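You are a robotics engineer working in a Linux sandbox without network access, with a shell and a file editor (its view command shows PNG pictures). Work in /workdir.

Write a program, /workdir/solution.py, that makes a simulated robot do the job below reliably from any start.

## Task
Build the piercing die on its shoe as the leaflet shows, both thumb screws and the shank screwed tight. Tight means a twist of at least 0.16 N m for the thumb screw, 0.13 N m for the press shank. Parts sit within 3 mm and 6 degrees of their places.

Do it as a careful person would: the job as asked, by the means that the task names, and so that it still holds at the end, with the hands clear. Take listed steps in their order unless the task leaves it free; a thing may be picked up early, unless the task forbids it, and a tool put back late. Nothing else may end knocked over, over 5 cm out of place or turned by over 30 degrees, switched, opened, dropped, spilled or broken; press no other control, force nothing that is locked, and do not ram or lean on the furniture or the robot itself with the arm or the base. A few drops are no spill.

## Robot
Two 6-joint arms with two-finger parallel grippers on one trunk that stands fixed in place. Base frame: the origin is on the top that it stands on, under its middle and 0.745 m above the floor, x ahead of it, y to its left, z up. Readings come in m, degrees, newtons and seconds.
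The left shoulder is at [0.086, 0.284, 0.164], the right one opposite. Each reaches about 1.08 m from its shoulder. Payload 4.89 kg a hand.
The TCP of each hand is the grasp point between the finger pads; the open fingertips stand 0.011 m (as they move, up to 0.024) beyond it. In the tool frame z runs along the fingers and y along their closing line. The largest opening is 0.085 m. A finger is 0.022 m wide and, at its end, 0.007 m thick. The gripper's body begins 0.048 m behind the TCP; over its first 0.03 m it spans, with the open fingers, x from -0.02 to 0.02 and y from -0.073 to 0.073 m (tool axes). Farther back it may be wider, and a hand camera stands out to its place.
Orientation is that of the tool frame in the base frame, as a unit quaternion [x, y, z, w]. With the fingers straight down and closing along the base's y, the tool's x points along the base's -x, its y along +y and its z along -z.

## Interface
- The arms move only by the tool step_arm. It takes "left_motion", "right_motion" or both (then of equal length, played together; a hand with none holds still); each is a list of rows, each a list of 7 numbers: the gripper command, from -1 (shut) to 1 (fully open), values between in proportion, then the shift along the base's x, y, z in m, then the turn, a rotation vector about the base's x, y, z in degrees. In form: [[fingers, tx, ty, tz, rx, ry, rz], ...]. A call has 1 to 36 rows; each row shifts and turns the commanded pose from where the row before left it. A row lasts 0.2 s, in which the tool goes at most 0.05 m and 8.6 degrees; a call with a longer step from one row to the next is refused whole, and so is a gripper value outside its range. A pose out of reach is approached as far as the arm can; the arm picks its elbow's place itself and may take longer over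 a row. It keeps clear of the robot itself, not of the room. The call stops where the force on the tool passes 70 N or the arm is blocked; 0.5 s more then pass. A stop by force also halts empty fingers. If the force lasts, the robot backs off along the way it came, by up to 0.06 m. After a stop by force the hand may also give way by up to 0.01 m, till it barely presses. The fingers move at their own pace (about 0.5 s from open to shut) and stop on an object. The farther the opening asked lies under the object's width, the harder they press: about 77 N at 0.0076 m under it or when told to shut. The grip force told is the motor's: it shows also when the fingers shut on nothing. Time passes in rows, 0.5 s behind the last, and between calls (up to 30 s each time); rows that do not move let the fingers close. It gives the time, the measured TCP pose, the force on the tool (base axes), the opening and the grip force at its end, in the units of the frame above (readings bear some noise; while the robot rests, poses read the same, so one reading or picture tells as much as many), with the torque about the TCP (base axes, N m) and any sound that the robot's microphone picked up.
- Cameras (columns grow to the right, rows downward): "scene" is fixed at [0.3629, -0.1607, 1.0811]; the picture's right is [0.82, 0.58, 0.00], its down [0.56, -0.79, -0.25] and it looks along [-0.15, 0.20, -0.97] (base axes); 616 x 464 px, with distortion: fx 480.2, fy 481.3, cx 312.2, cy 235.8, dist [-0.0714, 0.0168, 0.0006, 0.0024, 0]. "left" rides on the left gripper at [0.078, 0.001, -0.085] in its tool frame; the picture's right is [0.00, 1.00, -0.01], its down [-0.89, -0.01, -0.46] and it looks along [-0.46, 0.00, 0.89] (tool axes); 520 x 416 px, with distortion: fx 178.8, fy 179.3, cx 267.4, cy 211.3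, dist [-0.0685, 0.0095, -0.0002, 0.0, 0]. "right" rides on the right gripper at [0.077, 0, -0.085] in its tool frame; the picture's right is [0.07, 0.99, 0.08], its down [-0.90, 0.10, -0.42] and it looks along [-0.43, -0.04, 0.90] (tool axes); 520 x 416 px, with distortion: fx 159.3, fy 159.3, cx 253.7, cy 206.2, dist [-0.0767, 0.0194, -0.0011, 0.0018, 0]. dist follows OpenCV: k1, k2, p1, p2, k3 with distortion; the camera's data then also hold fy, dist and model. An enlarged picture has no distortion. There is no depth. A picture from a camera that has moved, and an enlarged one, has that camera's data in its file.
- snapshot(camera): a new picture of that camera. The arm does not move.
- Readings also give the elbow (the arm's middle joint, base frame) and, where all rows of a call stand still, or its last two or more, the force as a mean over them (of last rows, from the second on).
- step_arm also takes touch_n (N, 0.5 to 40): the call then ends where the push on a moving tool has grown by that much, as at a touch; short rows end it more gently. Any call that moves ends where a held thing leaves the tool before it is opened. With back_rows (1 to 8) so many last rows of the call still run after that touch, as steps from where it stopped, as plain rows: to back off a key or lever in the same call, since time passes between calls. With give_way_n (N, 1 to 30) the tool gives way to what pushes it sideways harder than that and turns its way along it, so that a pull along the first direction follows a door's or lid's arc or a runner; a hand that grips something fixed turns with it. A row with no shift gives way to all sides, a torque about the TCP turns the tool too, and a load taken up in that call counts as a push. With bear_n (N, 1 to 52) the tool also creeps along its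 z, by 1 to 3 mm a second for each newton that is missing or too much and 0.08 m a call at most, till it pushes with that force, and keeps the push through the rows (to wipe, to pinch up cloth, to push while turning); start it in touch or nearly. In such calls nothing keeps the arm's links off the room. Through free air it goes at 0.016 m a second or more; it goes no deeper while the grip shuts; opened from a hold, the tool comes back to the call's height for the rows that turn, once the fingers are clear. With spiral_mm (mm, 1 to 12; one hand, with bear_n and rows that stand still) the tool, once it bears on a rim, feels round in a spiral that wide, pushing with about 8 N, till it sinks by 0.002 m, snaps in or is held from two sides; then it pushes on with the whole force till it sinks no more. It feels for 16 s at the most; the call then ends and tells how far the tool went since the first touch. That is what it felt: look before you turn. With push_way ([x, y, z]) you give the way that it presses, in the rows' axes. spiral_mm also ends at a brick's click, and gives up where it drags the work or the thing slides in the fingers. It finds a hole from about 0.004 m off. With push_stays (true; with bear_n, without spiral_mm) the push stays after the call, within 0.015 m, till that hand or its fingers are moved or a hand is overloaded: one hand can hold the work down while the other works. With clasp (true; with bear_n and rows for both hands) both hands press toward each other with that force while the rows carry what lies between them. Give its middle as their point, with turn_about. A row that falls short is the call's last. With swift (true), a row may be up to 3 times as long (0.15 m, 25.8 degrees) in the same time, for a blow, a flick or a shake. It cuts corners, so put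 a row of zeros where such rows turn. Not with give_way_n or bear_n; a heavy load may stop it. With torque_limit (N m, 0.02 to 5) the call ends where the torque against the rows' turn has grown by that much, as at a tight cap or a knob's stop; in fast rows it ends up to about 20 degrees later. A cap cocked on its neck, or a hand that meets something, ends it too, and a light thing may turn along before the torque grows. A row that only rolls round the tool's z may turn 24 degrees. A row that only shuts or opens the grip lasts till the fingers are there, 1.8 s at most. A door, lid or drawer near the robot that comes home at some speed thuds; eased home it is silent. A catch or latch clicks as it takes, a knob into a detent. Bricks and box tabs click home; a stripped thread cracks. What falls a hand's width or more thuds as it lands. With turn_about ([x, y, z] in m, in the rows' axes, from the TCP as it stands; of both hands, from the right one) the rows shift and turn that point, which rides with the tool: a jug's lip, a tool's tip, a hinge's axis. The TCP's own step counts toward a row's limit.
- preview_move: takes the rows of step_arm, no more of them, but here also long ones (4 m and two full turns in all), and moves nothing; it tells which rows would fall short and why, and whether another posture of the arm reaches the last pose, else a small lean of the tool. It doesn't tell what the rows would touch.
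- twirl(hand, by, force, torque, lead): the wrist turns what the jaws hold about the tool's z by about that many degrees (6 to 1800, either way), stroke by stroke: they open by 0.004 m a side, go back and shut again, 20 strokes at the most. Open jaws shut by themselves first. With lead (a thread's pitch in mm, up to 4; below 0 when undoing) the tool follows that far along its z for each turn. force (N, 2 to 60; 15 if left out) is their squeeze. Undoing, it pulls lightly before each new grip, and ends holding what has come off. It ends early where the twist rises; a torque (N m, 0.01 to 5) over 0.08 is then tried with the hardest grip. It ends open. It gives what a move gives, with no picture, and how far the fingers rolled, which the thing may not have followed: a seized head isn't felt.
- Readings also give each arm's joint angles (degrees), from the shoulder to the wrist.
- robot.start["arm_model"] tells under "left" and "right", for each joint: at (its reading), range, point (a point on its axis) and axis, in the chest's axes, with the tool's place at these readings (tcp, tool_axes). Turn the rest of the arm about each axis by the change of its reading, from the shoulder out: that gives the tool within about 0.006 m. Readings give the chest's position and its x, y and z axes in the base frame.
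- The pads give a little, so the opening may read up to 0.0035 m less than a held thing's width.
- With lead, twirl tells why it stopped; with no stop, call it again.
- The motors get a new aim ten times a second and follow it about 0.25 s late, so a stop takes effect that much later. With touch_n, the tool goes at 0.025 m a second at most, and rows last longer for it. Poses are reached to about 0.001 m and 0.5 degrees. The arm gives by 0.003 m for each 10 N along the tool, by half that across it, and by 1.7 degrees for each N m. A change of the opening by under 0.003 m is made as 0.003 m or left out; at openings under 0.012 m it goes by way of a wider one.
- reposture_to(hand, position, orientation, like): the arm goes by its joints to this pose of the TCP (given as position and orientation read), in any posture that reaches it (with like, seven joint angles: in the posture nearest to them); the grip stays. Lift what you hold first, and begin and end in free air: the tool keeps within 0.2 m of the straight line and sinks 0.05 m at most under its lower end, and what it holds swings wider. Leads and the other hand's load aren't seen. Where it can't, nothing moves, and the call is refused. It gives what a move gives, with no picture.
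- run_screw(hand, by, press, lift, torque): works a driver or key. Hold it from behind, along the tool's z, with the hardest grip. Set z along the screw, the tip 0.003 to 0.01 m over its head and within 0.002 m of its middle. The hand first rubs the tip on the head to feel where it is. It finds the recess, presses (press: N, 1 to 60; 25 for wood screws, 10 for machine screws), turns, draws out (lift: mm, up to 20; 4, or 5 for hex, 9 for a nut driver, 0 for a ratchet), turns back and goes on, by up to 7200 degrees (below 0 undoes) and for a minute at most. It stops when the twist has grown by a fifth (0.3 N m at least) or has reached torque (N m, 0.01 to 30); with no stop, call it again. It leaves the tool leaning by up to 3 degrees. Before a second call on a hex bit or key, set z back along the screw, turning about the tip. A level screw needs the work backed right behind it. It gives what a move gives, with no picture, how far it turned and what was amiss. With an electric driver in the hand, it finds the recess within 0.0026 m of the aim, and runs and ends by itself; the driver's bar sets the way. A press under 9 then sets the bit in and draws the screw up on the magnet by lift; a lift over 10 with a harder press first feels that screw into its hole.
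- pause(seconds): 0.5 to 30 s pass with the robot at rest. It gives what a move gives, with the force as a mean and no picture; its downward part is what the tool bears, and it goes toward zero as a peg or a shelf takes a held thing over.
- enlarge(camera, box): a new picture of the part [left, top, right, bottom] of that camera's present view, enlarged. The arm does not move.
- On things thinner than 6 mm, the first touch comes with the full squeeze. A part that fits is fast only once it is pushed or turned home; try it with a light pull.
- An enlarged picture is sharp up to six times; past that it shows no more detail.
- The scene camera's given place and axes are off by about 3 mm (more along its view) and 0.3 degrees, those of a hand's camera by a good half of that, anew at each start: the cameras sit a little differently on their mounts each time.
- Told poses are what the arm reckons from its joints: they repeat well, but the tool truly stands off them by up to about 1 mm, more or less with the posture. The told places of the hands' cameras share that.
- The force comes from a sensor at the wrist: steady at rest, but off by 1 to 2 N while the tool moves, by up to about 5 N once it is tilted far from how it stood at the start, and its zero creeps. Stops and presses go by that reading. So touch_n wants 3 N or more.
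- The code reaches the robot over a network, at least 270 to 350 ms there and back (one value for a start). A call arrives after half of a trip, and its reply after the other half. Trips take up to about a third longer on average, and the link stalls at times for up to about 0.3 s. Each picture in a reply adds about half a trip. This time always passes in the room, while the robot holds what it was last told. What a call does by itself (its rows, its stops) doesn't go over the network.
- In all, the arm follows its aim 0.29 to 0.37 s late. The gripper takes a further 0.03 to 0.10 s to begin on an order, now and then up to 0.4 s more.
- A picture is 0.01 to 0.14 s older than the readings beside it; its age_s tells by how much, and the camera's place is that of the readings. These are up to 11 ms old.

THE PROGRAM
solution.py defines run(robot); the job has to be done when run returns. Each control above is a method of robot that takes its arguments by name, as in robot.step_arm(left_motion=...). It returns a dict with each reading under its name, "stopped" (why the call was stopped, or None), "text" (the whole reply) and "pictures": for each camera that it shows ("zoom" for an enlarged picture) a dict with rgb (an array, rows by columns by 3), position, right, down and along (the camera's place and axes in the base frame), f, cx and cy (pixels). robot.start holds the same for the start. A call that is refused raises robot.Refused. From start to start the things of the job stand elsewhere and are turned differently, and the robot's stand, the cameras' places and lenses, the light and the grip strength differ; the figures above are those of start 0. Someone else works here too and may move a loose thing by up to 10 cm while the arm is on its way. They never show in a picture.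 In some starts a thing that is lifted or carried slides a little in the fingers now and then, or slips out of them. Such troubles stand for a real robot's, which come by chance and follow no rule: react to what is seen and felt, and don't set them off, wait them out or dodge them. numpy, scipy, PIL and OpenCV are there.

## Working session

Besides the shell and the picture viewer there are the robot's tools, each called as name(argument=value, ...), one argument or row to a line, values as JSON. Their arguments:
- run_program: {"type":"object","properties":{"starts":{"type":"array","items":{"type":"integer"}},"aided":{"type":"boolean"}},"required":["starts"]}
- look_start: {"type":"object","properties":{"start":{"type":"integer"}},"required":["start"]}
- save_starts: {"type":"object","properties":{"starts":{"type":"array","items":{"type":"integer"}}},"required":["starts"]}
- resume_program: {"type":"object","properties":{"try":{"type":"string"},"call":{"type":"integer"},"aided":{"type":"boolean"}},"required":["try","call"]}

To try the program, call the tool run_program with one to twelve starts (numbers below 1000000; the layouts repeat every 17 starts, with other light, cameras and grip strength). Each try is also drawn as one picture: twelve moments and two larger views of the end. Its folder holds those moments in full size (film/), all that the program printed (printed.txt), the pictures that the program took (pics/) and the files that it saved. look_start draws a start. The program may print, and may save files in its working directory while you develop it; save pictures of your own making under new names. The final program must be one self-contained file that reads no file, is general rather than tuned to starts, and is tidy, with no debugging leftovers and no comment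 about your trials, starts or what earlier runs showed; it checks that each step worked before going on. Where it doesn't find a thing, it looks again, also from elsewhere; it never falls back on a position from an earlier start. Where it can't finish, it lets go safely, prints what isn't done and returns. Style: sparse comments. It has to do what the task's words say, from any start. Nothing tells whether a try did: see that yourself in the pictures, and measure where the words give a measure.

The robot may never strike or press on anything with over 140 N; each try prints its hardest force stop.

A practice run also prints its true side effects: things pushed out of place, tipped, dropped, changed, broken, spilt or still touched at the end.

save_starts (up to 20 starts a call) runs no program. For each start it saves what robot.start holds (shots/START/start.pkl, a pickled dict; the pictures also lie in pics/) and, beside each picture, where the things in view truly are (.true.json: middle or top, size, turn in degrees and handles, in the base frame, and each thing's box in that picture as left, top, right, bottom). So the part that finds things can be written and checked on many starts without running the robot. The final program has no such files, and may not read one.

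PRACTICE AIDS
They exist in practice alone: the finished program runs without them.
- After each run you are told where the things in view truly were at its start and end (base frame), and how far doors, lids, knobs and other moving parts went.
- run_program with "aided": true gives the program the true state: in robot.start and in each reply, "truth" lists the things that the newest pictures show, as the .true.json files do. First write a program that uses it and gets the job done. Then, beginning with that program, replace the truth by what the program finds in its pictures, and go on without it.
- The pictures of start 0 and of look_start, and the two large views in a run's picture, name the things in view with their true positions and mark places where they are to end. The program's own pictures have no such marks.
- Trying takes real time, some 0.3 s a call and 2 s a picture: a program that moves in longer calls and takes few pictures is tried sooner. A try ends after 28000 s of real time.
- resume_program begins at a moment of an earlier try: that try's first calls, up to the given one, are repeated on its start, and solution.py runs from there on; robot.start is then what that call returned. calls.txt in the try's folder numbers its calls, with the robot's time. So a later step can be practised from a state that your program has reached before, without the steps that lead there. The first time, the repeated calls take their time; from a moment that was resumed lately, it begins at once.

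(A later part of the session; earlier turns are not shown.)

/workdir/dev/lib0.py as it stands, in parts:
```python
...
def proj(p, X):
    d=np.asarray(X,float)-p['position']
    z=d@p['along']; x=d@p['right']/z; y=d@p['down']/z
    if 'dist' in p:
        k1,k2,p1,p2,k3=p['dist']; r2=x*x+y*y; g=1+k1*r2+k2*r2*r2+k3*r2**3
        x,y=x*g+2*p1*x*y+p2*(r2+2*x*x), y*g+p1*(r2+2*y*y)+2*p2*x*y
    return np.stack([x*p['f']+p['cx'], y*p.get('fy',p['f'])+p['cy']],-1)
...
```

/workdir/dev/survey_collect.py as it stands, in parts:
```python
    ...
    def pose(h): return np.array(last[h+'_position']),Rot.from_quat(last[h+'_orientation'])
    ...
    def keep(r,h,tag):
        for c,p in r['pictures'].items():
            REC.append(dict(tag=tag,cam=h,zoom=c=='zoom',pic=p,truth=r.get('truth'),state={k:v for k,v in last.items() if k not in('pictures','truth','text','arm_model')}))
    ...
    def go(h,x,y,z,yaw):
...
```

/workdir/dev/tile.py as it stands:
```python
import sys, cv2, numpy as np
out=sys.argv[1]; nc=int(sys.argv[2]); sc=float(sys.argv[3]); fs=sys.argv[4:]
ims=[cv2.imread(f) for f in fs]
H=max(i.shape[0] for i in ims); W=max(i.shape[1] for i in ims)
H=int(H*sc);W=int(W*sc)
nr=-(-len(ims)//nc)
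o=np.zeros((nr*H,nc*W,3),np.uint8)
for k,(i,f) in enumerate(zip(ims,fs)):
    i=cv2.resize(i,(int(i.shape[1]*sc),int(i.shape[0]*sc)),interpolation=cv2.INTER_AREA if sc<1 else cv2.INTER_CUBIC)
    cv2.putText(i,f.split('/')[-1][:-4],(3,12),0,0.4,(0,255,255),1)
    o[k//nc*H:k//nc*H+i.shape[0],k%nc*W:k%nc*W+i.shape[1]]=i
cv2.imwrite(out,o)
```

run_program(
  starts=[6,11],
)

```text
start 6: the program ran to its end; ended at 24 s after 8 calls; force stops 0; side effects: none; picture: runs/007_start6/film.png
truly, at the start (base frame, m): guide pillar middle [0.304, -0.282, 0.054], turned -140.0 degrees; die button middle [0.353, 0.109, 0.007], turned 122.0 degrees; spacer ring middle [0.369, -0.067, 0.004], turned 142.0 degrees; die spring middle [0.175, 0.196, 0.014], turned 102.0 degrees; piercing punch middle [0.265, 0.191, 0.031], turned -142.0 degrees; guide pillar middle [0.296, -0.224, 0.054], turned -42.0 degrees; die button middle [0.328, 0.0, 0.007], turned 90.0 degrees; spacer ring middle [0.308, 0.078, 0.004], turned 69.0 degrees; die spring middle [0.157, 0.264, 0.014], turned 86.0 degrees; piercing punch middle [0.313, 0.187, 0.031], turned 121.0 degrees; gauge pin middle [0.289, -0.166, 0.016], turned 168.0 degrees; gauge pin middle [0.345, -0.218, 0.016], turned -60.0 degrees; gauge pin middle [0.338, -0.16, 0.016], turned -114.0 degrees; stripper plate middle [0.129, -0.173, 0.017], turned 142.0 degrees; punch plate middle [0.057, -0.243, 0.018], turned -62.0 degrees; top plate middle [0.047, 0.254, 0.002], turned 52.0 degrees
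truly, at the end (base frame, m): guide pillar middle [0.304, -0.282, 0.054], turned -140.0 degrees; die button middle [0.353, 0.109, 0.007], turned 122.0 degrees; spacer ring middle [0.369, -0.067, 0.004], turned 142.0 degrees; die spring middle [0.175, 0.196, 0.014], turned 102.0 degrees; piercing punch middle [0.265, 0.191, 0.031], turned -142.0 degrees; guide pillar middle [0.296, -0.224, 0.054], turned -42.0 degrees; die button middle [0.328, 0.0, 0.007], turned 90.0 degrees; spacer ring middle [0.308, 0.078, 0.004], turned 69.0 degrees; die spring middle [0.157, 0.264, 0.014], turned 86.0 degrees; piercing punch middle [0.313, 0.187, 0.031], turned 121.0 degrees; gauge pin middle [0.289, -0.166, 0.016], turned 168.0 degrees; gauge pin middle [0.345, -0.218, 0.016], turned -60.0 degrees; gauge pin middle [0.338, -0.16, 0.016], turned -114.0 degrees; stripper plate middle [0.129, -0.173, 0.017], turned 142.0 degrees; punch plate middle [0.057, -0.243, 0.018], turned -62.0 degrees; top plate middle [0.047, 0.254, 0.002], turned 52.0 degrees

start 11: the program ran to its end; ended at 22 s after 8 calls; force stops 0; side effects: none; picture: runs/007_start11/film.png
truly, at the start (base frame, m): guide pillar middle [0.206, -0.287, 0.058], turned -138.0 degrees; die button middle [0.324, -0.057, 0.011], turned 90.0 degrees; spacer ring middle [0.279, -0.018, 0.009], turned 93.0 degrees; die spring middle [0.18, 0.17, 0.018], turned 106.0 degrees; piercing punch middle [0.245, 0.196, 0.035], turned 149.0 degrees; guide pillar middle [0.195, -0.23, 0.058], turned 157.0 degrees; die button middle [0.072, 0.298, 0.011], turned 145.0 degrees; spacer ring middle [0.33, 0.145, 0.009], turned 88.0 degrees; die spring middle [0.332, -0.001, 0.018], turned 98.0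 degrees; piercing punch middle [0.291, 0.211, 0.035], turned 161.0 degrees; gauge pin middle [0.184, -0.174, 0.02], turned 178.0 degrees; gauge pin middle [0.242, -0.221, 0.02], turned -34.0 degrees; gauge pin middle [0.231, -0.164, 0.02], turned 68.0 degrees; stripper plate middle [0.024, -0.156, 0.025], turned -77.0 degrees; punch plate middle [0.097, -0.143, 0.026], turned 102.0 degrees; top plate middle [0.043, 0.217, 0.007], turned 90.0 degrees
truly, at the end (base frame, m): guide pillar middle [0.206, -0.287, 0.058], turned -138.0 degrees; die button middle [0.324, -0.057, 0.011], turned 90.0 degrees; spacer ring middle [0.279, -0.018, 0.009], turned 93.0 degrees; die spring middle [0.18, 0.17, 0.018], turned 106.0 degrees; piercing punch middle [0.245, 0.196, 0.035], turned 149.0 degrees; guide pillar middle [0.195, -0.23, 0.058], turned 157.0 degrees; die button middle [0.072, 0.298, 0.011], turned 145.0 degrees; spacer ring middle [0.33, 0.145, 0.009], turned 88.0 degrees; die spring middle [0.332, -0.001, 0.018], turned 98.0 degrees; piercing punch middle [0.291, 0.211, 0.035], turned 161.0 degrees; gauge pin middle [0.184, -0.174, 0.02], turned 178.0 degrees; gauge pin middle [0.242, -0.221, 0.02], turned -34.0 degrees; gauge pin middle [0.231, -0.164, 0.02], turned 68.0 degrees; stripper plate middle [0.024, -0.156, 0.025], turned -77.0 degrees; punch plate middle [0.097, -0.143, 0.026], turned 102.0 degrees; top plate middle [0.043, 0.217, 0.007], turned 90.0 degrees
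```

```bash
cd /workdir && python3 dev/tile.py dev/t.png 2 1.5 $(ls runs/007_start6/pics/*.png | tail -n 2) $(ls runs/007_start11/pics/*.png | tail -n 2); python3 -c "
import cv2; cv2.imwrite('dev/t.png',cv2.imread('dev/t.png')[::-1,::-1])"
```

```text
(no output)
```

View /workdir/dev/t.png

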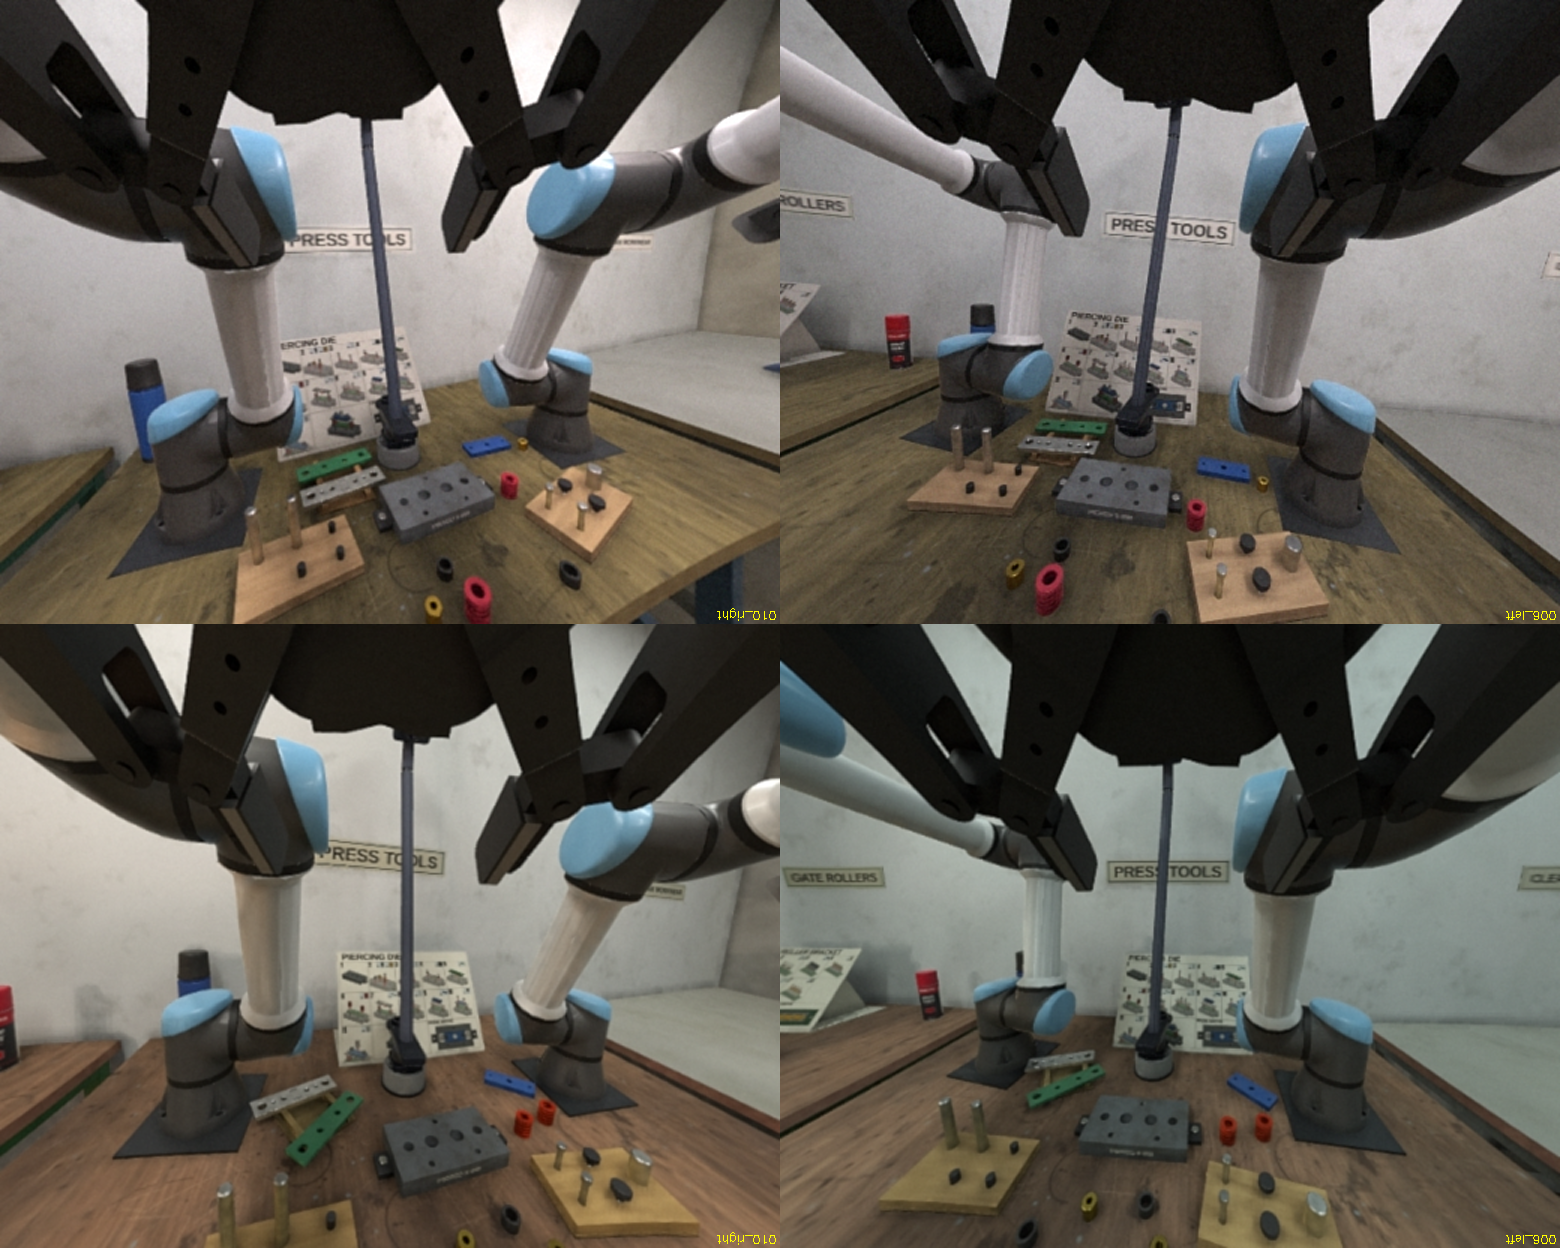

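```bash
cd /workdir && cat > dev/ortho.py <<'E'
import pickle, numpy as np, cv2, sys
sys.path.insert(0,'dev')
from lib0 import proj
ims=[]
for s in [0,2,3,4,6,7,8,9,11,13,15,16]:
    p=pickle.load(open(f'shots/{s}/start.pkl','rb'))['pictures']['scene']
    st=0.0025
    X,Y=np.meshgrid(np.arange(-0.45,0.5,st),np.arange(-0.7,0.8,st),indexing='ij')
    uv=proj(p,np.stack([X,Y,X*0-0.005],-1)).astype(np.float32)
    im=cv2.remap(p['rgb'][:,:,::-1].copy(),uv[...,0],uv[...,1],cv2.INTER_LINEAR)
    for x in np.arange(-0.4,0.5,0.1):
        for y in np.arange(-0.6,0.8,0.1):
            cv2.circle(im,(int((y+0.7)/st),int((x+0.45)/st)),2 if abs(x)<1e-6 or abs(y)<1e-6 else 1,(0,255,255),-1)
    cv2.putText(im,str(s),(10,30),0,1,(0,255,255),2)
    ims.append(im)
cv2.imwrite('dev/t.png',np.vstack([np.hstack(ims[i:i+3]) for i in range(0,12,3)]))
E
python3 dev/ortho.py
```

```text
(no output)
```

View /workdir/dev/t.png

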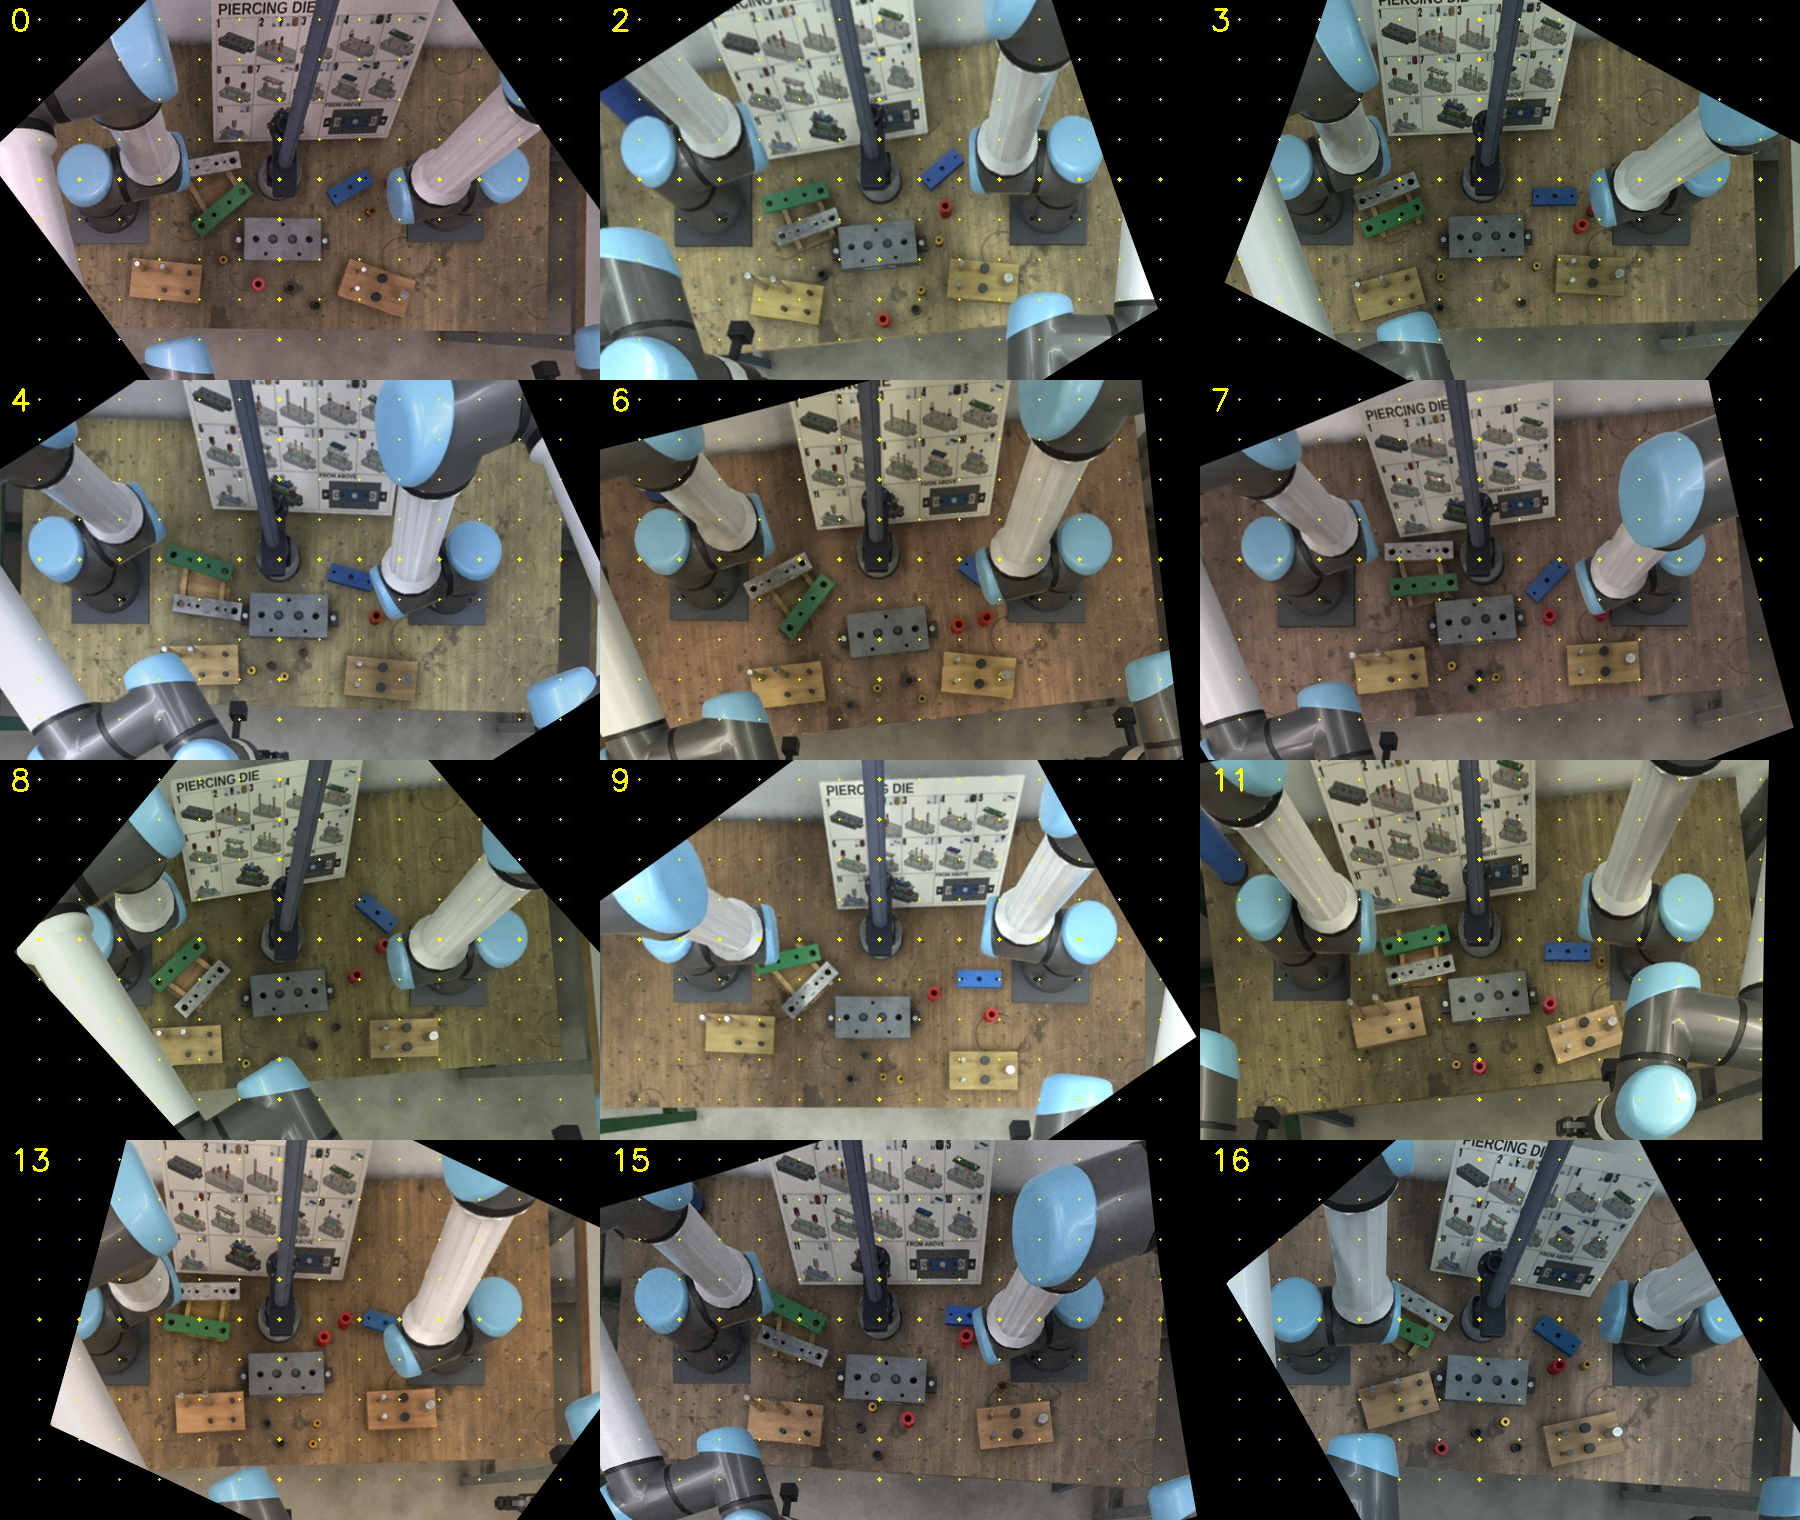

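```bash
cd /workdir
python3 - <<'E'
s=open('/workdir/dev/survey_collect.py').read()
i=s.index('    try:\n')
s=s[:i]+'''    def at(h,q1,u):
        sd=1 if h=='right' else -1; a=np.radians(q1)
        return 0.06+u*np.cos(a)-0.134*np.sin(a), sd*(-0.42+u*np.sin(a)+0.134*np.cos(a))
    go('left',*at('left',0,0.4),0.5,0); go('left',*at('left',0,0.16),0.70,0)
    print(last['left_joint angles'],last['left_position'],last['time_s'])
    go('left',*at('left',-160,0.16),0.70,160)
    print(last['left_joint angles'],last['left_position'],last['time_s'])
    go('right',0.28,0,0.15,60)
    keep(robot.snapshot(camera='scene'),'scene','D')
    out=open('reach.txt','w')
    p0,R0=pose('right')
    for x in np.arange(-0.1,0.31,0.025):
        for y in list(np.arange(0.08,0.47,0.025))+list(np.arange(-0.305,-0.07,0.025)):
            if np.hypot(x-0.06,abs(y)-0.42)<0.11: continue
            a=np.array([x,y]); b=a-[0.06,0.42*np.sign(y)]
            v=a/np.linalg.norm(a)**3+b/np.linalg.norm(b)**3+[15,0]
            yaw=np.degrees(np.arctan2(v[1],v[0]))+180
            if yaw>215: yaw=215 if yaw<245 else yaw-360
            w=[p0,[max(x,0.2),y,0.15],[x,y,0.15],[x,y,0.03]] if y>0 else [p0,[0.17,-0.1,0.12],[x,y,0.12],[x,y,0.03]]
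            d=np.diff(np.array(w),axis=0)
            rows=[[0,0,0,0,0,0,(yaw-60)/2]]*2+[[0,*map(float,k),0,0,0] for k in d]
            r=robot.preview_move(right_motion=rows)
            print(round(x,3),round(y,3),round(yaw),r['text'],file=out)
    out.close()
'''
open('/workdir/solution.py','w').write(s)
E
```

```text
(no output)
```

run_program(
  starts=[4],
  aided=true,
)

```text
start 4: the program ran to its end; ended at 148 s after 403 calls; force stops 0; side effects: none; picture: runs/008_start4/film.png
truly, at the start (base frame, m): guide pillar middle [0.243, -0.244, 0.053], turned -38.0 degrees; die button middle [0.278, -0.064, 0.007], turned 98.0 degrees; spacer ring middle [0.231, 0.062, 0.004], turned 54.0 degrees; die spring middle [0.146, 0.241, 0.014], turned 102.0 degrees; piercing punch middle [0.267, 0.198, 0.031], turned 99.0 degrees; guide pillar middle [0.241, -0.185, 0.053], turned 135.0 degrees; die button middle [0.292, 0.017, 0.007], turned 110.0 degrees; spacer ring middle [0.265, -0.017, 0.004], turned 107.0 degrees; piercing punch middle [0.316, 0.194, 0.031], turned 120.0 degrees; gauge pin middle [0.239, -0.127, 0.016], turned -151.0 degrees; gauge pin middle [0.289, -0.184, 0.016], turned 62.0 degrees; gauge pin middle [0.288, -0.126, 0.016], turned -15.0 degrees; stripper plate middle [0.017, -0.192, 0.019], turned -108.0 degrees; punch plate middle [0.125, -0.171, 0.02], turned 82.0 degrees; top plate middle [0.045, 0.18, 0.002], turned 75.0 degrees; thumb screw middle [0.272, 0.256, 0.02], turned 33.0 degrees
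truly, at the end (base frame, m): die button middle [0.278, -0.064, 0.007], turned 98.0 degrees; spacer ring middle [0.231, 0.062, 0.004], turned 54.0 degrees; die spring middle [0.146, 0.241, 0.014], turned 102.0 degrees; piercing punch middle [0.267, 0.198, 0.031], turned 99.0 degrees; guide pillar middle [0.241, -0.185, 0.053], turned 135.0 degrees; die button middle [0.292, 0.017, 0.007], turned 110.0 degrees; spacer ring middle [0.265, -0.017, 0.004], turned 107.0 degrees; die spring middle [0.07, 0.305, 0.014], turned 76.0 degrees; piercing punch middle [0.316, 0.194, 0.031], turned 120.0 degrees; gauge pin middle [0.239, -0.127, 0.016], turned -151.0 degrees; gauge pin middle [0.289, -0.184, 0.016], turned 62.0 degrees; gauge pin middle [0.288, -0.126, 0.016], turned -15.0 degrees; stripper plate middle [0.017, -0.192, 0.019], turned -108.0 degrees; punch plate middle [0.125, -0.171, 0.02], turned 82.0 degrees; top plate middle [0.045, 0.18, 0.002], turned 75.0 degrees; thumb screw middle [0.272, 0.256, 0.02], turned 33.0 degrees
[0.0, -12.3, 0.0, 34.8, 22.6, 90.0, 0.0] [0.2201, 0.286, 0.6995] 5.0
[-160.5, -12.0, 0.0, 34.3, 22.0, 89.7, -0.5] [-0.0448, 0.6003, 0.6996] 10.3
```

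```bash
cd /workdir && cat > dev/reachmap.py <<'E'
import re,sys,collections
D={};why=collections.Counter()
for l in open(sys.argv[1]):
    a=l.split(' ',3); x,y=float(a[0]),float(a[1]); t=a[3]
    if 'every row' in t: c='.'
    else:
        m=re.search(r'\(row (\d+): (.*?); short by ([\d.]+)',t)
        if not m: print(t); c='?'
        else:
            why[m.group(2)]+=1
            c=('B' if 'body' in m.group(2) else 'A' if 'other arm' in m.group(2) else 'S' if 'itself' in m.group(2) else 'J')+m.group(1)+':%d'%round(float(m.group(3))*1000)
    D[x,y]=c
ys=sorted({k[1] for k in D})
for Y in ([y for y in ys if y>0],[y for y in ys if y<0]):
    print('      '+''.join('%7.3f'%y for y in Y))
    for x in sorted({k[0] for k in D}): print('%6.3f'%x+''.join('%7s'%D.get((x,y),'') for y in Y))
print(why)
E
python3 dev/reachmap.py runs/008_start4/reach.txt
```

```text
        0.080  0.105  0.130  0.155  0.180  0.205  0.230  0.255  0.280  0.305  0.330  0.355  0.380  0.405  0.430  0.455
-0.100 B4:130 B4:106 B4:108 B4:100      .      .      .      .      . A4:253 A4:281 A4:283 A4:288  A3:26  A3:50  A3:68
-0.075  B4:77  B4:82  B4:82  B4:74      .      .      .      .      . A4:231 A4:259 A4:265 A4:255  A3:22  A3:50  A3:68
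-0.050  B4:53  B4:56  B4:58  B4:50  J4:73 J4:190      .      .      . A4:202 A4:234 A4:247 A4:238  A3:17  A3:50  A3:68
-0.025  B4:28  B4:32  B4:32  J4:81 J4:204      .      .      .      .      . A4:208                                   
-0.000 B5:120  J4:47 J4:102 J4:201      .      .      .      .      .  A5:61                                          
 0.025 J4:149 J4:166  B5:63  B5:36      .      .      .      .      .  A5:84                                          
 0.050      .      .      .      .      .      .      .      .      .  A5:95                                          
 0.075      .      .      .      .      .      .      .      .      .  A5:98                                          
 0.100      .      .      .      .      .      .      .      .      .  A5:88                                          
 0.125      .      .      .      .      .      .      .      .      .  A5:58 A5:118                                   
 0.150      .      .      .      .      .      .      .      .      .      .  A5:90   A4:6                            
 0.175      .      .      .      .      .      .      .      .      .      .      .  A5:91 A5:119   A4:8  A3:11  A3:38
 0.200      .      .      .      .      .      .      .      .      .      .      .      .      .  A5:89  A3:11  A3:36
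 0.225      .      .      .      .      .      .      .      .      .      .      .      .      .      .      .  B3:16
 0.250      .      .      .      .      .      .      .      .      .      .      .      .      .      .      .   B3:8
 0.275      .      .      .      .      .      .      .      .      .      .      .      .      .      .      .   J3:6
 0.300      .      .      .      .      .      .      .      .      .      .      .      .      .      .      .  J3:12
       -0.305 -0.280 -0.255 -0.230 -0.205 -0.180 -0.155 -0.130 -0.105 -0.080
-0.100 B4:154 B4:109  B5:20      .      .      .      .      .      .      .
-0.075 B4:151 B4:109  B5:32  B5:16      .      .      .      .      .      .
-0.050 B4:142  B4:99  B5:42  B5:28   B5:7      .      .      .      .      .
-0.025 B4:131  B4:87  B4:17  B5:37  B5:17      .      .      .      .      .
-0.000 B4:119  B4:74  B4:32  B5:41  B5:25      .      .      .      .      .
 0.025 B4:103  B4:62  B4:33  B5:77  B5:30   B5:6      .      .      .      .
 0.050  B4:88  B4:56  B4:31  B5:89  B5:31   B5:8      .      .      .      .
 0.075  B4:74  J4:82  J4:43  B5:87  B5:31   B5:8      .      .      .      .
 0.100 J4:131  J4:98  J4:65  B5:75  B5:30   B5:6      .      .      .      .
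 0.125 J4:137 J4:110  J4:51  B5:41  B5:24      .      .      .      .      .
 0.150 J4:123  J4:85  J4:36  B5:35  B5:16      .      .      .      .      .
 0.175  J4:94  J4:64  J4:28  B5:27   B5:4      .      .      .      .      .
 0.200  J4:79  J4:54  J4:21  B5:13      .      .      .      .      .      .
 0.225  J4:70  J4:46  J4:18      .      .      .      .      .      .      .
 0.250  J4:65  J4:41  J4:13      .      .      .      .      .      .      .
 0.275  J4:60  J4:39  J4:13      .      .      .      .      .      .      .
 0.300  J4:60  J4:35  J4:10      .      .      .      .      .      .      .
Counter({"the arm would meet the robot's body": 68, 'the arm would meet the other arm': 39, 'joint 6 at its end (1 is at the shoulder)': 38, 'joint 3 at its end (1 is at the shoulder)': 2})
```

```bash
cd /workdir
cat > dev/o2.py <<'E'
import pickle, numpy as np, cv2, sys
sys.path.insert(0,'dev')
from lib0 import proj
R=[r for r in pickle.load(open('runs/005_start11/rec.pkl','rb')) if r['cam']=='zoom']
def ortho(p,c,yaw,z,hx=0.1,hy=0.06,st=0.00022):
    V,U=np.meshgrid(np.arange(hy,-hy,-st),np.arange(-hx,hx,st),indexing='ij')
    a=np.radians(yaw); X=c[0]+U*np.cos(a)-V*np.sin(a); Y=c[1]+U*np.sin(a)+V*np.cos(a)
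    uv=proj(p,np.stack([X,Y,X*0+z],-1)).astype(np.float32)
    im=cv2.remap(p['rgb'][:,:,::-1].copy(),uv[...,0],uv[...,1],cv2.INTER_CUBIC)
    for u in np.arange(-hx,hx,0.01):
        for v in np.arange(-hy,hy,0.01):
            cv2.circle(im,(int(round((u+hx)/st)),int(round((hy-v)/st))),2 if abs(u)<1e-6 or abs(v)<1e-6 else 1,(0,255,255),-1)
    return im
ims=[ortho(R[2]['pic'],(0.145,0.02),96,0.031),ortho(R[6]['pic'],(0.097,-0.143),102,0.031),ortho(R[5]['pic'],(0.218,-0.225),101,0.018),ortho(R[9]['pic'],(0.25,0.258),108,0.018)]
cv2.imwrite('dev/t.png',np.vstack([np.hstack(ims[i:i+2]) for i in range(0,4,2)]))
E
python3 dev/o2.py
```

```text
(no output)
```

View /workdir/dev/t.png

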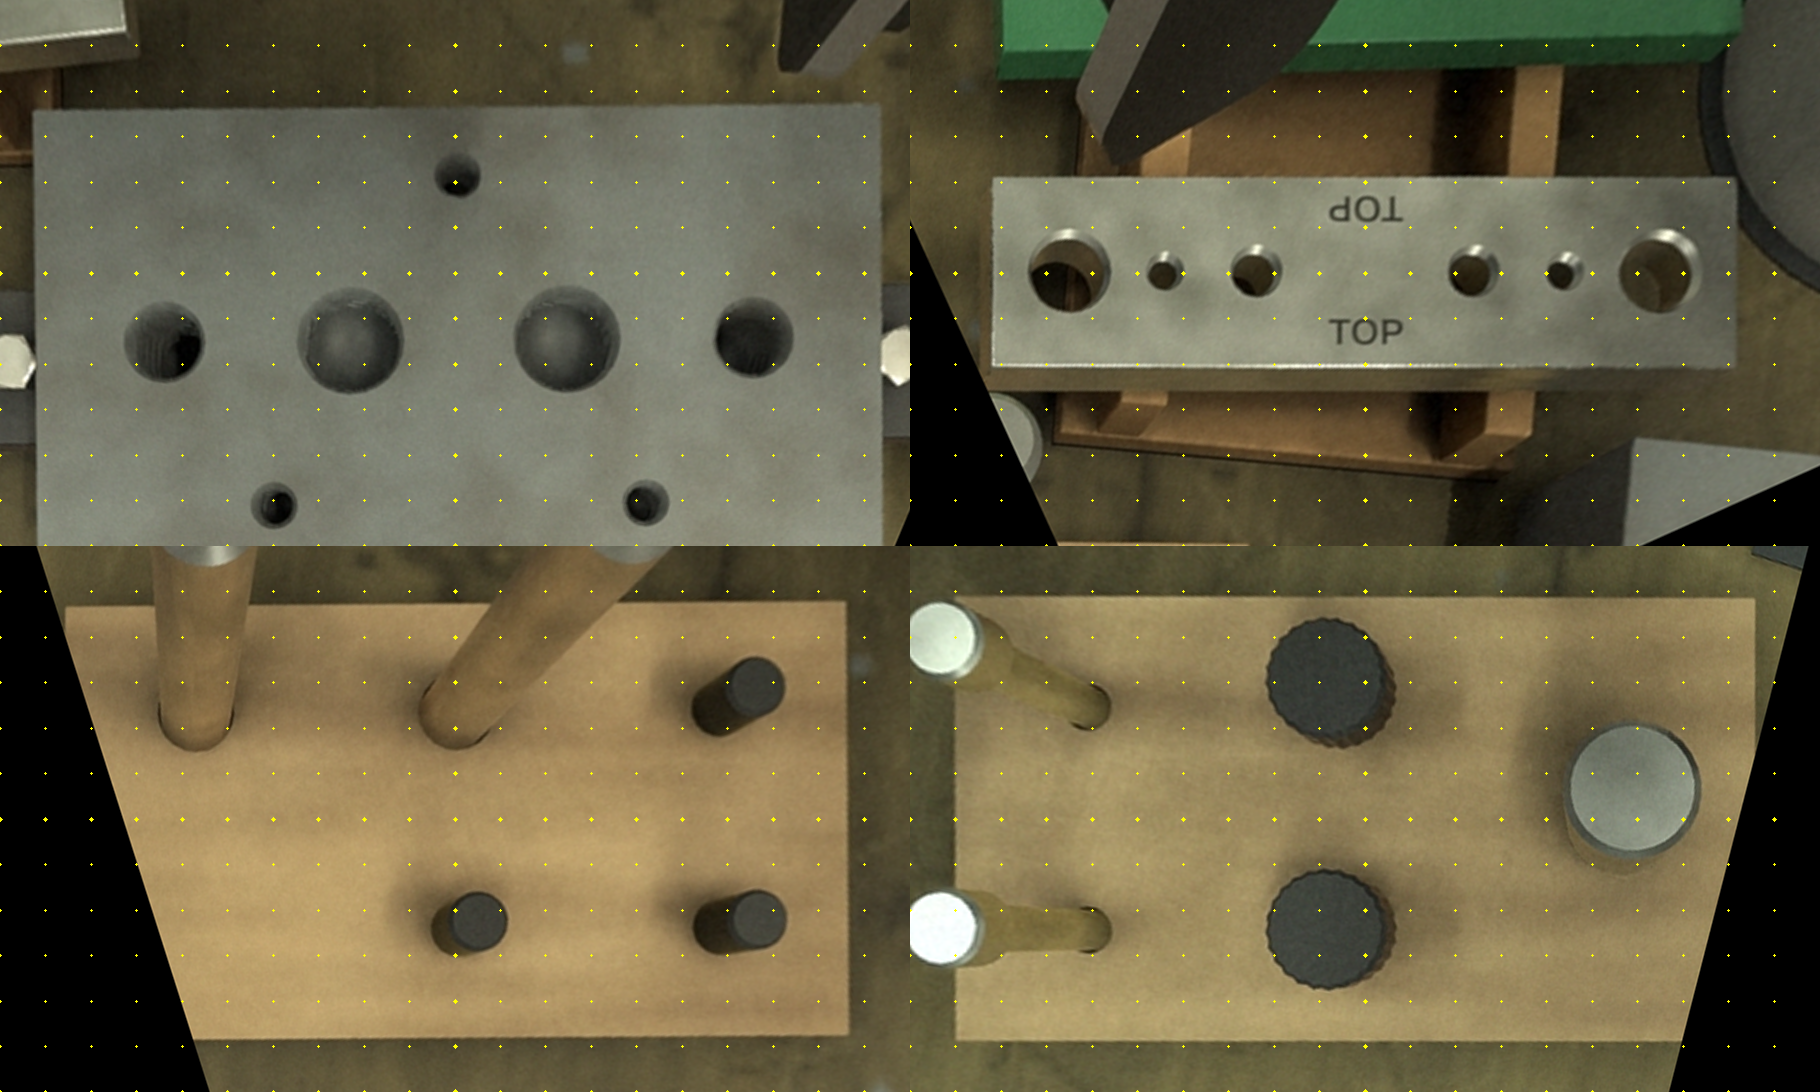

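```bash
cd /workdir && mkdir -p dev/src && cat > dev/src/b_vision.py <<'E'
# ---------------------------------------------------------------- pictures


def turn(degrees):
    return Rotation.from_euler("z", degrees, degrees=True).as_matrix()


def wrap(angle, period=360.0):
    return (angle + period / 2) % period - period / 2


def unit(v):
    return v / (np.linalg.norm(v, axis=-1, keepdims=True) + 1e-12)


class View:
    """An enlarged picture. `fix` corrects the told camera pose: shift and turn in camera axes."""

    def __init__(self, picture, fix, hulls=()):
        self.rgb = cv2.GaussianBlur(picture["rgb"].astype(np.float32), (0, 0), 0.8)
        self.log = np.log(self.rgb + 25)
        self.told_place = np.array(picture["position"], float)
        self.told_axes = np.array([picture[k] for k in ("right", "down", "along")], float)
        self.f = picture["f"]
        self.centre = np.array([picture["cx"], picture["cy"]])
        self.correct(fix)
        self.free = np.zeros(self.rgb.shape[:2], np.float32)
        self.free[2:-2, 2:-2] = 1
        for hull in hulls:
            self.hide(hull)

    def correct(self, fix):
        self.place = self.told_place + fix[:3] @ self.told_axes
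        self.axes = Rotation.from_rotvec(fix[3:]).as_matrix() @ self.told_axes

    def hide(self, points):
        corners = np.clip(self.project(points), -20000, 20000).astype(np.int32)
        cv2.fillConvexPoly(self.free, cv2.convexHull(corners), 0)

    def project(self, points):
        local = (points - self.place) @ self.axes.T
        return local[..., :2] / np.maximum(local[..., 2:], 0.005) * self.f + self.centre

    def pixel(self, point):
        return float((point - self.place) @ self.axes[2]) / self.f

    def sees(self, points):
        return sample(self.free, self.project(np.atleast_2d(points))[None])[0] > 0.99


def sample(image, pixels):
    return cv2.remap(image, np.clip(pixels, -9, 9999).astype(np.float32), None, cv2.INTER_LINEAR)


# Edges are arrays of rows [point, tangent].
def circle(x, y, radius, z=0.0, count=48):
    a = np.arange(count) * 2 * np.pi / count
    c, s, o = np.cos(a), np.sin(a), np.zeros(count)
    return np.column_stack([x + radius * c, y + radius * s, z + o, -s, c, o])


def line(a, b, count):
    a, b = np.array(a, float), np.array(b, float)
    t = (np.arange(count)[:, None] + 0.5) / count
    return np.hstack([a + t * (b - a), np.tile(unit(b - a), (count, 1))])


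def placed(edges, origin, axes, scale=1.0):
    return np.hstack([origin + scale * edges[:, :3] @ axes.T, edges[:, 3:] @ axes.T])


class Plane:
    """The pictures laid onto a level plane: mean colour and mean edge direction per cell."""

    def __init__(self, views, z, low, high, step):
        self.low, self.step, self.z = np.array(low, float), step, z
        x, y = (np.arange(low[i], high[i], step) for i in (0, 1))
        self.xy = np.stack(np.meshgrid(x, y, indexing="ij"), -1)
        points = np.dstack([self.xy, np.full(self.xy.shape[:2], z)])
        total = np.zeros(points.shape[:2] + (5,), np.float32)
        weights = np.zeros(points.shape[:2], np.float32)
        for view in views:
            pixels = view.project(points)
            free = cv2.erode(sample(view.free, pixels), np.ones((5, 5))) > 0.99
            if not free.any():
                continue
            blur = 0.4 * step * view.f / (view.place[2] - z)
            log = sample(cv2.GaussianBlur(view.log, (0, 0), max(blur, 0.3)), pixels)
            gx, gy = (cv2.Sobel(log, cv2.CV_32F, i, 1 - i) / 8 for i in (0, 1))
            xx, yy, xy = (gx * gx).mean(2), (gy * gy).mean(2), (gx * gy).mean(2)
            norm = xx + yy + 0.03**2
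            ray = points - view.place
            weight = (free * (ray[..., 2] ** 2 / (ray**2).sum(2)) ** 4).astype(np.float32)
            total += weight[..., None] * np.dstack([log, (xx - yy) / norm, 2 * xy / norm])
            weights += weight
        total /= weights[..., None] + 1e-6
        self.seen = weights > 0
        self.log = total[..., :3]
        self.fields = [np.ascontiguousarray(total[..., i]) for i in (3, 4)]

    def gather(self, field, points, values):
        """At each cell, the mean of `values` times the field at these offsets."""
        cells = points[:, :2] / self.step
        half = int(np.abs(cells).max()) + 2
        kernel = np.zeros((2 * half + 1, 2 * half + 1), np.float32)
        whole = np.floor(cells).astype(int)
        for corner in ((0, 0), (0, 1), (1, 0), (1, 1)):
            share = np.prod(1 - np.abs(cells - whole - corner), axis=1)
            np.add.at(kernel, tuple((whole + corner + half).T), share * values)
        return cv2.filter2D(field, -1, kernel / len(points), borderType=cv2.BORDER_CONSTANT)

    def match(self, edges):
        tx, ty = edges[:, 3], edges[:, 4]
        return self.gather(self.fields[0], edges, ty * ty - tx * tx) + self.gather(self.fields[1], edges, -2 * tx * ty)


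def find_edges(view, edges, band):
    """For each model point, the strongest picture edge across it within `band` metres."""
    pixels = view.project(edges[:, :3])
    along = unit(view.project(edges[:, :3] + 1e-4 * edges[:, 3:]) - pixels)
    normal = along[:, ::-1] * [1, -1]
    reach = max(band / view.pixel(edges[:, :3].mean(0)), 1.5)
    offsets = np.arange(-np.ceil(reach) - 1, np.ceil(reach) + 1.1, 0.5)
    across = pixels[:, None] + offsets[:, None] * normal[:, None]
    profile = sum(sample(view.log, across + k * along[:, None]) for k in (-1.5, 0, 1.5)) / 3
    slope = np.sqrt(((profile[:, 2:] - profile[:, :-2]) ** 2).mean(2))
    before, here, after = slope[:, :-2], slope[:, 1:-1], slope[:, 2:]
    offsets = offsets[2:-2]
    peaks = here * ((here >= before) & (here >= after))
    best = np.arange(len(edges)), (np.sqrt(peaks) * np.exp(-0.7 * (offsets / reach) ** 2)).argmax(1)
    bend = np.minimum(before[best] - 2 * here[best] + after[best], -1e-9)
    shift = offsets[best[1]] + np.clip(0.25 * (before[best] - after[best]) / bend, -0.5, 0.5)
    free = sample(view.free, across).min(1) > 0.99
    weight = free * peaks[best] ** 2 / (peaks[best] ** 2 + 0.025**2)
    return pixels + shift[:, None] * normal, normal, weight, free


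def fit(views, model, start, spread, bands=(0.0015, 0.0008, 0.0005)):
    """Fits `model(parameters, view) -> edges` to the pictures; `spread` is how far each may stray.

    Returns the parameters and the share of the visible edges that the pictures bear out."""
    start, spread = np.array(start, float), np.array(spread, float)
    change = np.zeros(len(start))
    for band in bands:
        found = [find_edges(view, model(start + change * spread, view), band) for view in views]
        weight, free = (np.concatenate([f[i] for f in found]) for i in (2, 3))

        def misses(c):
            return np.concatenate([((view.project(model(start + c * spread, view)[:, :3]) - f[0]) * f[1]).sum(1)
                                   for view, f in zip(views, found)])

        miss = misses(change)
        slopes = np.column_stack([(misses(change + 0.01 * e) - miss) / 0.01 for e in np.eye(len(start))])
        step = np.zeros(len(start))
        for soft in (4, 2, 1, 0.7, 0.7, 0.7):
            w = 0.25 * weight / (1 + ((miss + slopes @ step) / soft) ** 2)
            step = -np.linalg.solve(slopes.T * w @ slopes + np.eye(len(start)), slopes.T @ (w * miss) + change)
        change += step
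    support = weight * np.exp(-0.5 * (miss + slopes @ step) ** 2)
    return start + change * spread, float(support.sum() / max(free.sum(), 0.3 * len(free)))


E
cat > dev/cal0.py <<'E'
import pickle, numpy as np, cv2, time
from scipy.spatial.transform import Rotation
exec(open('dev/src/b_vision.py').read())
np.set_printoptions(precision=2,suppress=True,linewidth=200)
d0=np.array([92.6,50.7,64.5,8.75,23.65,11.6,36,40.55,5.07,36])*1e-3
def shoe(d):
    hx,hy,px,pr,bx,br,gy,gx,gr,gy2=d
    c=[(-hx,-hy,0),(hx,-hy,0),(hx,hy,0),(-hx,hy,0)]
    return np.vstack([line(c[i],c[(i+1)%4],40) for i in range(4)]+[circle(*h) for h in [(px,0,pr),(-px,0,pr),(bx,0,br),(-bx,0,br),(0,gy2,gr),(gx,-gy,gr),(-gx,-gy,gr)]])
for s in range(9):
    R=pickle.load(open(f'runs/006_start{s}/rec.pkl','rb'))
    T={t['name']:t for t in R[0]['truth']}
    B=[View(r['pic'],np.zeros(6)) for r in R if r['zoom'] and r['tag']=='B']
    t=time.time()
    pl=Plane(B,0.025,(0.0,-0.17),(0.32,0.17),0.0015); best=(-1,)
    for sc in np.arange(0.93,1.08,0.02):
        for yaw in np.arange(75,106,1.5):
            m=pl.match(placed(shoe(d0),0,turn(yaw),sc)); i=np.unravel_index(m.argmax(),m.shape)
            best=max(best,(m[i],*pl.xy[i],yaw,sc))
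    V=[View(r['pic'],np.zeros(6)) for r in R if r['zoom'] and r['tag']=='shoe']
    # per view pose, then joint
    E=shoe(d0); obs=[]
    for v in V:
        pl=Plane([v],0.025,np.array(best[1:3])-0.12,np.array(best[1:3])+0.12,0.001); b=(-1,)
        for sc in best[4]+np.arange(-0.03,0.031,0.015):
            m=pl.match(placed(E,0,turn(best[3]),sc)); i=np.unravel_index(m.argmax(),m.shape)
            b=max(b,(m[i],*pl.xy[i],best[3],sc))
        p,q=fit([v],lambda p,v:placed(E,[p[0],p[1],0.025],turn(p[2]),p[3]),b[1:],[.003,.003,2,.02])
        obs.append(v.project(placed(E,[p[0],p[1],0.025],turn(p[2]),p[3])[::12,:3]))
    from scipy.optimize import least_squares
    sp=np.array([.02,.02,.02,5,.05]+[.002]*3+[.004]*3); p0=np.array([*best[1:3],0.025,*best[3:]]+[0]*6)
    def model(p,v):
        v.correct(p[5:11]); return placed(shoe(p[11:]) if len(p)>11 else E,p[:3],turn(p[3]),p[4])
    c=least_squares(lambda c:np.concatenate([(v.project(model(p0+c*sp,v)[::12,:3])-o).ravel() for v,o in zip(V,obs)]+[c]),np.zeros(11)).x
    p1=p0+c*sp
    dsp=np.full(10,1e-3); dsp[2]=1e-7
    p,q=fit(V,model,np.r_[p1,d0],np.r_[sp,dsp],bands=(0.001,0.0006,0.0005))
    res=[]
    for v in V:
        v.correct(p[5:11]); e=shoe(p[11:])
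        pp,qq=fit([v],lambda a,v:placed(e,a[:3],turn(a[3]),p[4]),p[:4],[.003,.003,.003,2],bands=(.0006,.0005))
        res.append((pp-p[:4])*[1e3,1e3,1e3,1])
    print(s,'%.2f q%.2f'%(best[0],q),p[:3]*1e3,'yaw %.1f s %.4f'%(p[3],p[4]),'L/s %.1f'%(T['stripper plate']['size'][0]*1e3/p[4]),'h %.1f'%((p[2]-T['die button']['foot_top_z'][0])*1e3),p[5:8]*1e3,np.degrees(p[8:11]),'rms',np.std(res,0))
    print('     ',p[11:]*1e3)
E
python3 dev/cal0.py
```

```text
0 0.89 q0.77 [156.32   6.97  22.79] yaw 89.1 s 1.0130 L/s 161.9 h 27.8 [ 1.45 -2.25  0.37] [ 0.01 -0.08  0.22] rms [0.1  0.06 0.2  0.05]
      [92.09 50.74 64.5   8.04 23.68 11.05 35.99 40.93  4.21 36.02]
1 0.91 q0.86 [137.04  -5.84  21.79] yaw 84.5 s 0.9799 L/s 162.3 h 28.8 [ 1.24 -1.29 -0.03] [ 0.04 -0.17 -0.2 ] rms [0.07 0.06 0.11 0.03]
      [92.24 50.74 64.5   8.22 23.65 11.3  35.83 40.99  4.41 36.04]
2 0.87 q0.73 [168.09  -3.2   20.71] yaw 95.5 s 1.0080 L/s 161.7 h 26.7 [ 0.91 -4.07  0.5 ] [ 0.03  0.06 -0.05] rms [0.13 0.13 0.08 0.04]
      [92.03 50.69 64.5   7.86 23.59 10.92 36.09 40.79  3.93 35.92]
3 0.85 q0.74 [145.64   6.43  23.38] yaw 92.0 s 0.9870 L/s 162.1 h 28.4 [2.79 1.03 1.28] [ 0.12  0.25 -0.04] rms [0.07 0.05 0.19 0.04]
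      [92.08 50.7  64.5   8.07 23.67 11.13 35.93 40.91  4.26 36.03]
4 0.89 q0.82 [145.14  27.6   24.88] yaw 88.6 s 1.0250 L/s 162.9 h 29.9 [-1.38 -0.13 -2.65] [-0.04  0.06 -0.09] rms [0.1  0.06 0.12 0.08]
      [92.22 50.73 64.5   8.27 23.6  11.31 35.91 40.95  4.49 36.  ]
5 0.84 q0.77 [139.94  17.61  25.55] yaw 90.6 s 1.0479 L/s 161.3 h 32.5 [ 0.42 -2.31 -1.6 ] [ 0.1  -0.11 -0.11] rms [0.09 0.07 0.11 0.05]
      [92.16 50.7  64.5   8.17 23.6  11.26 35.96 40.93  4.38 35.9 ]
6 0.84 q0.76 [192.75  23.95  29.01] yaw 96.5 s 1.0371 L/s 162.0 h 34.0 [ 1.    0.64 -0.3 ] [ 0.13 -0.05 -0.14] rms [0.05 0.03 0.2  0.04]
      [91.99 50.67 64.5   8.18 23.72 11.2  36.19 40.69  4.32 36.31]
7 0.86 q0.76 [150.85 -15.06  24.67] yaw 95.2 s 1.0411 L/s 162.3 h 34.7 [2.27 0.38 0.97] [0.08 0.05 0.01] rms [0.1  0.04 0.05 0.06]
      [92.03 50.73 64.5   8.07 23.83 11.08 35.92 40.97  4.33 36.27]
8 0.82 q0.70 [133.98  16.79  26.86] yaw 95.2 s 0.9925 L/s 162.2 h 32.9 [-2.74  2.08  1.03] [ 0.11 -0.02  0.07] rms [0.08 0.06 0.1  0.07]
      [92.28 50.84 64.5   7.94 23.56 11.   35.99 40.91  4.07 35.78]
```

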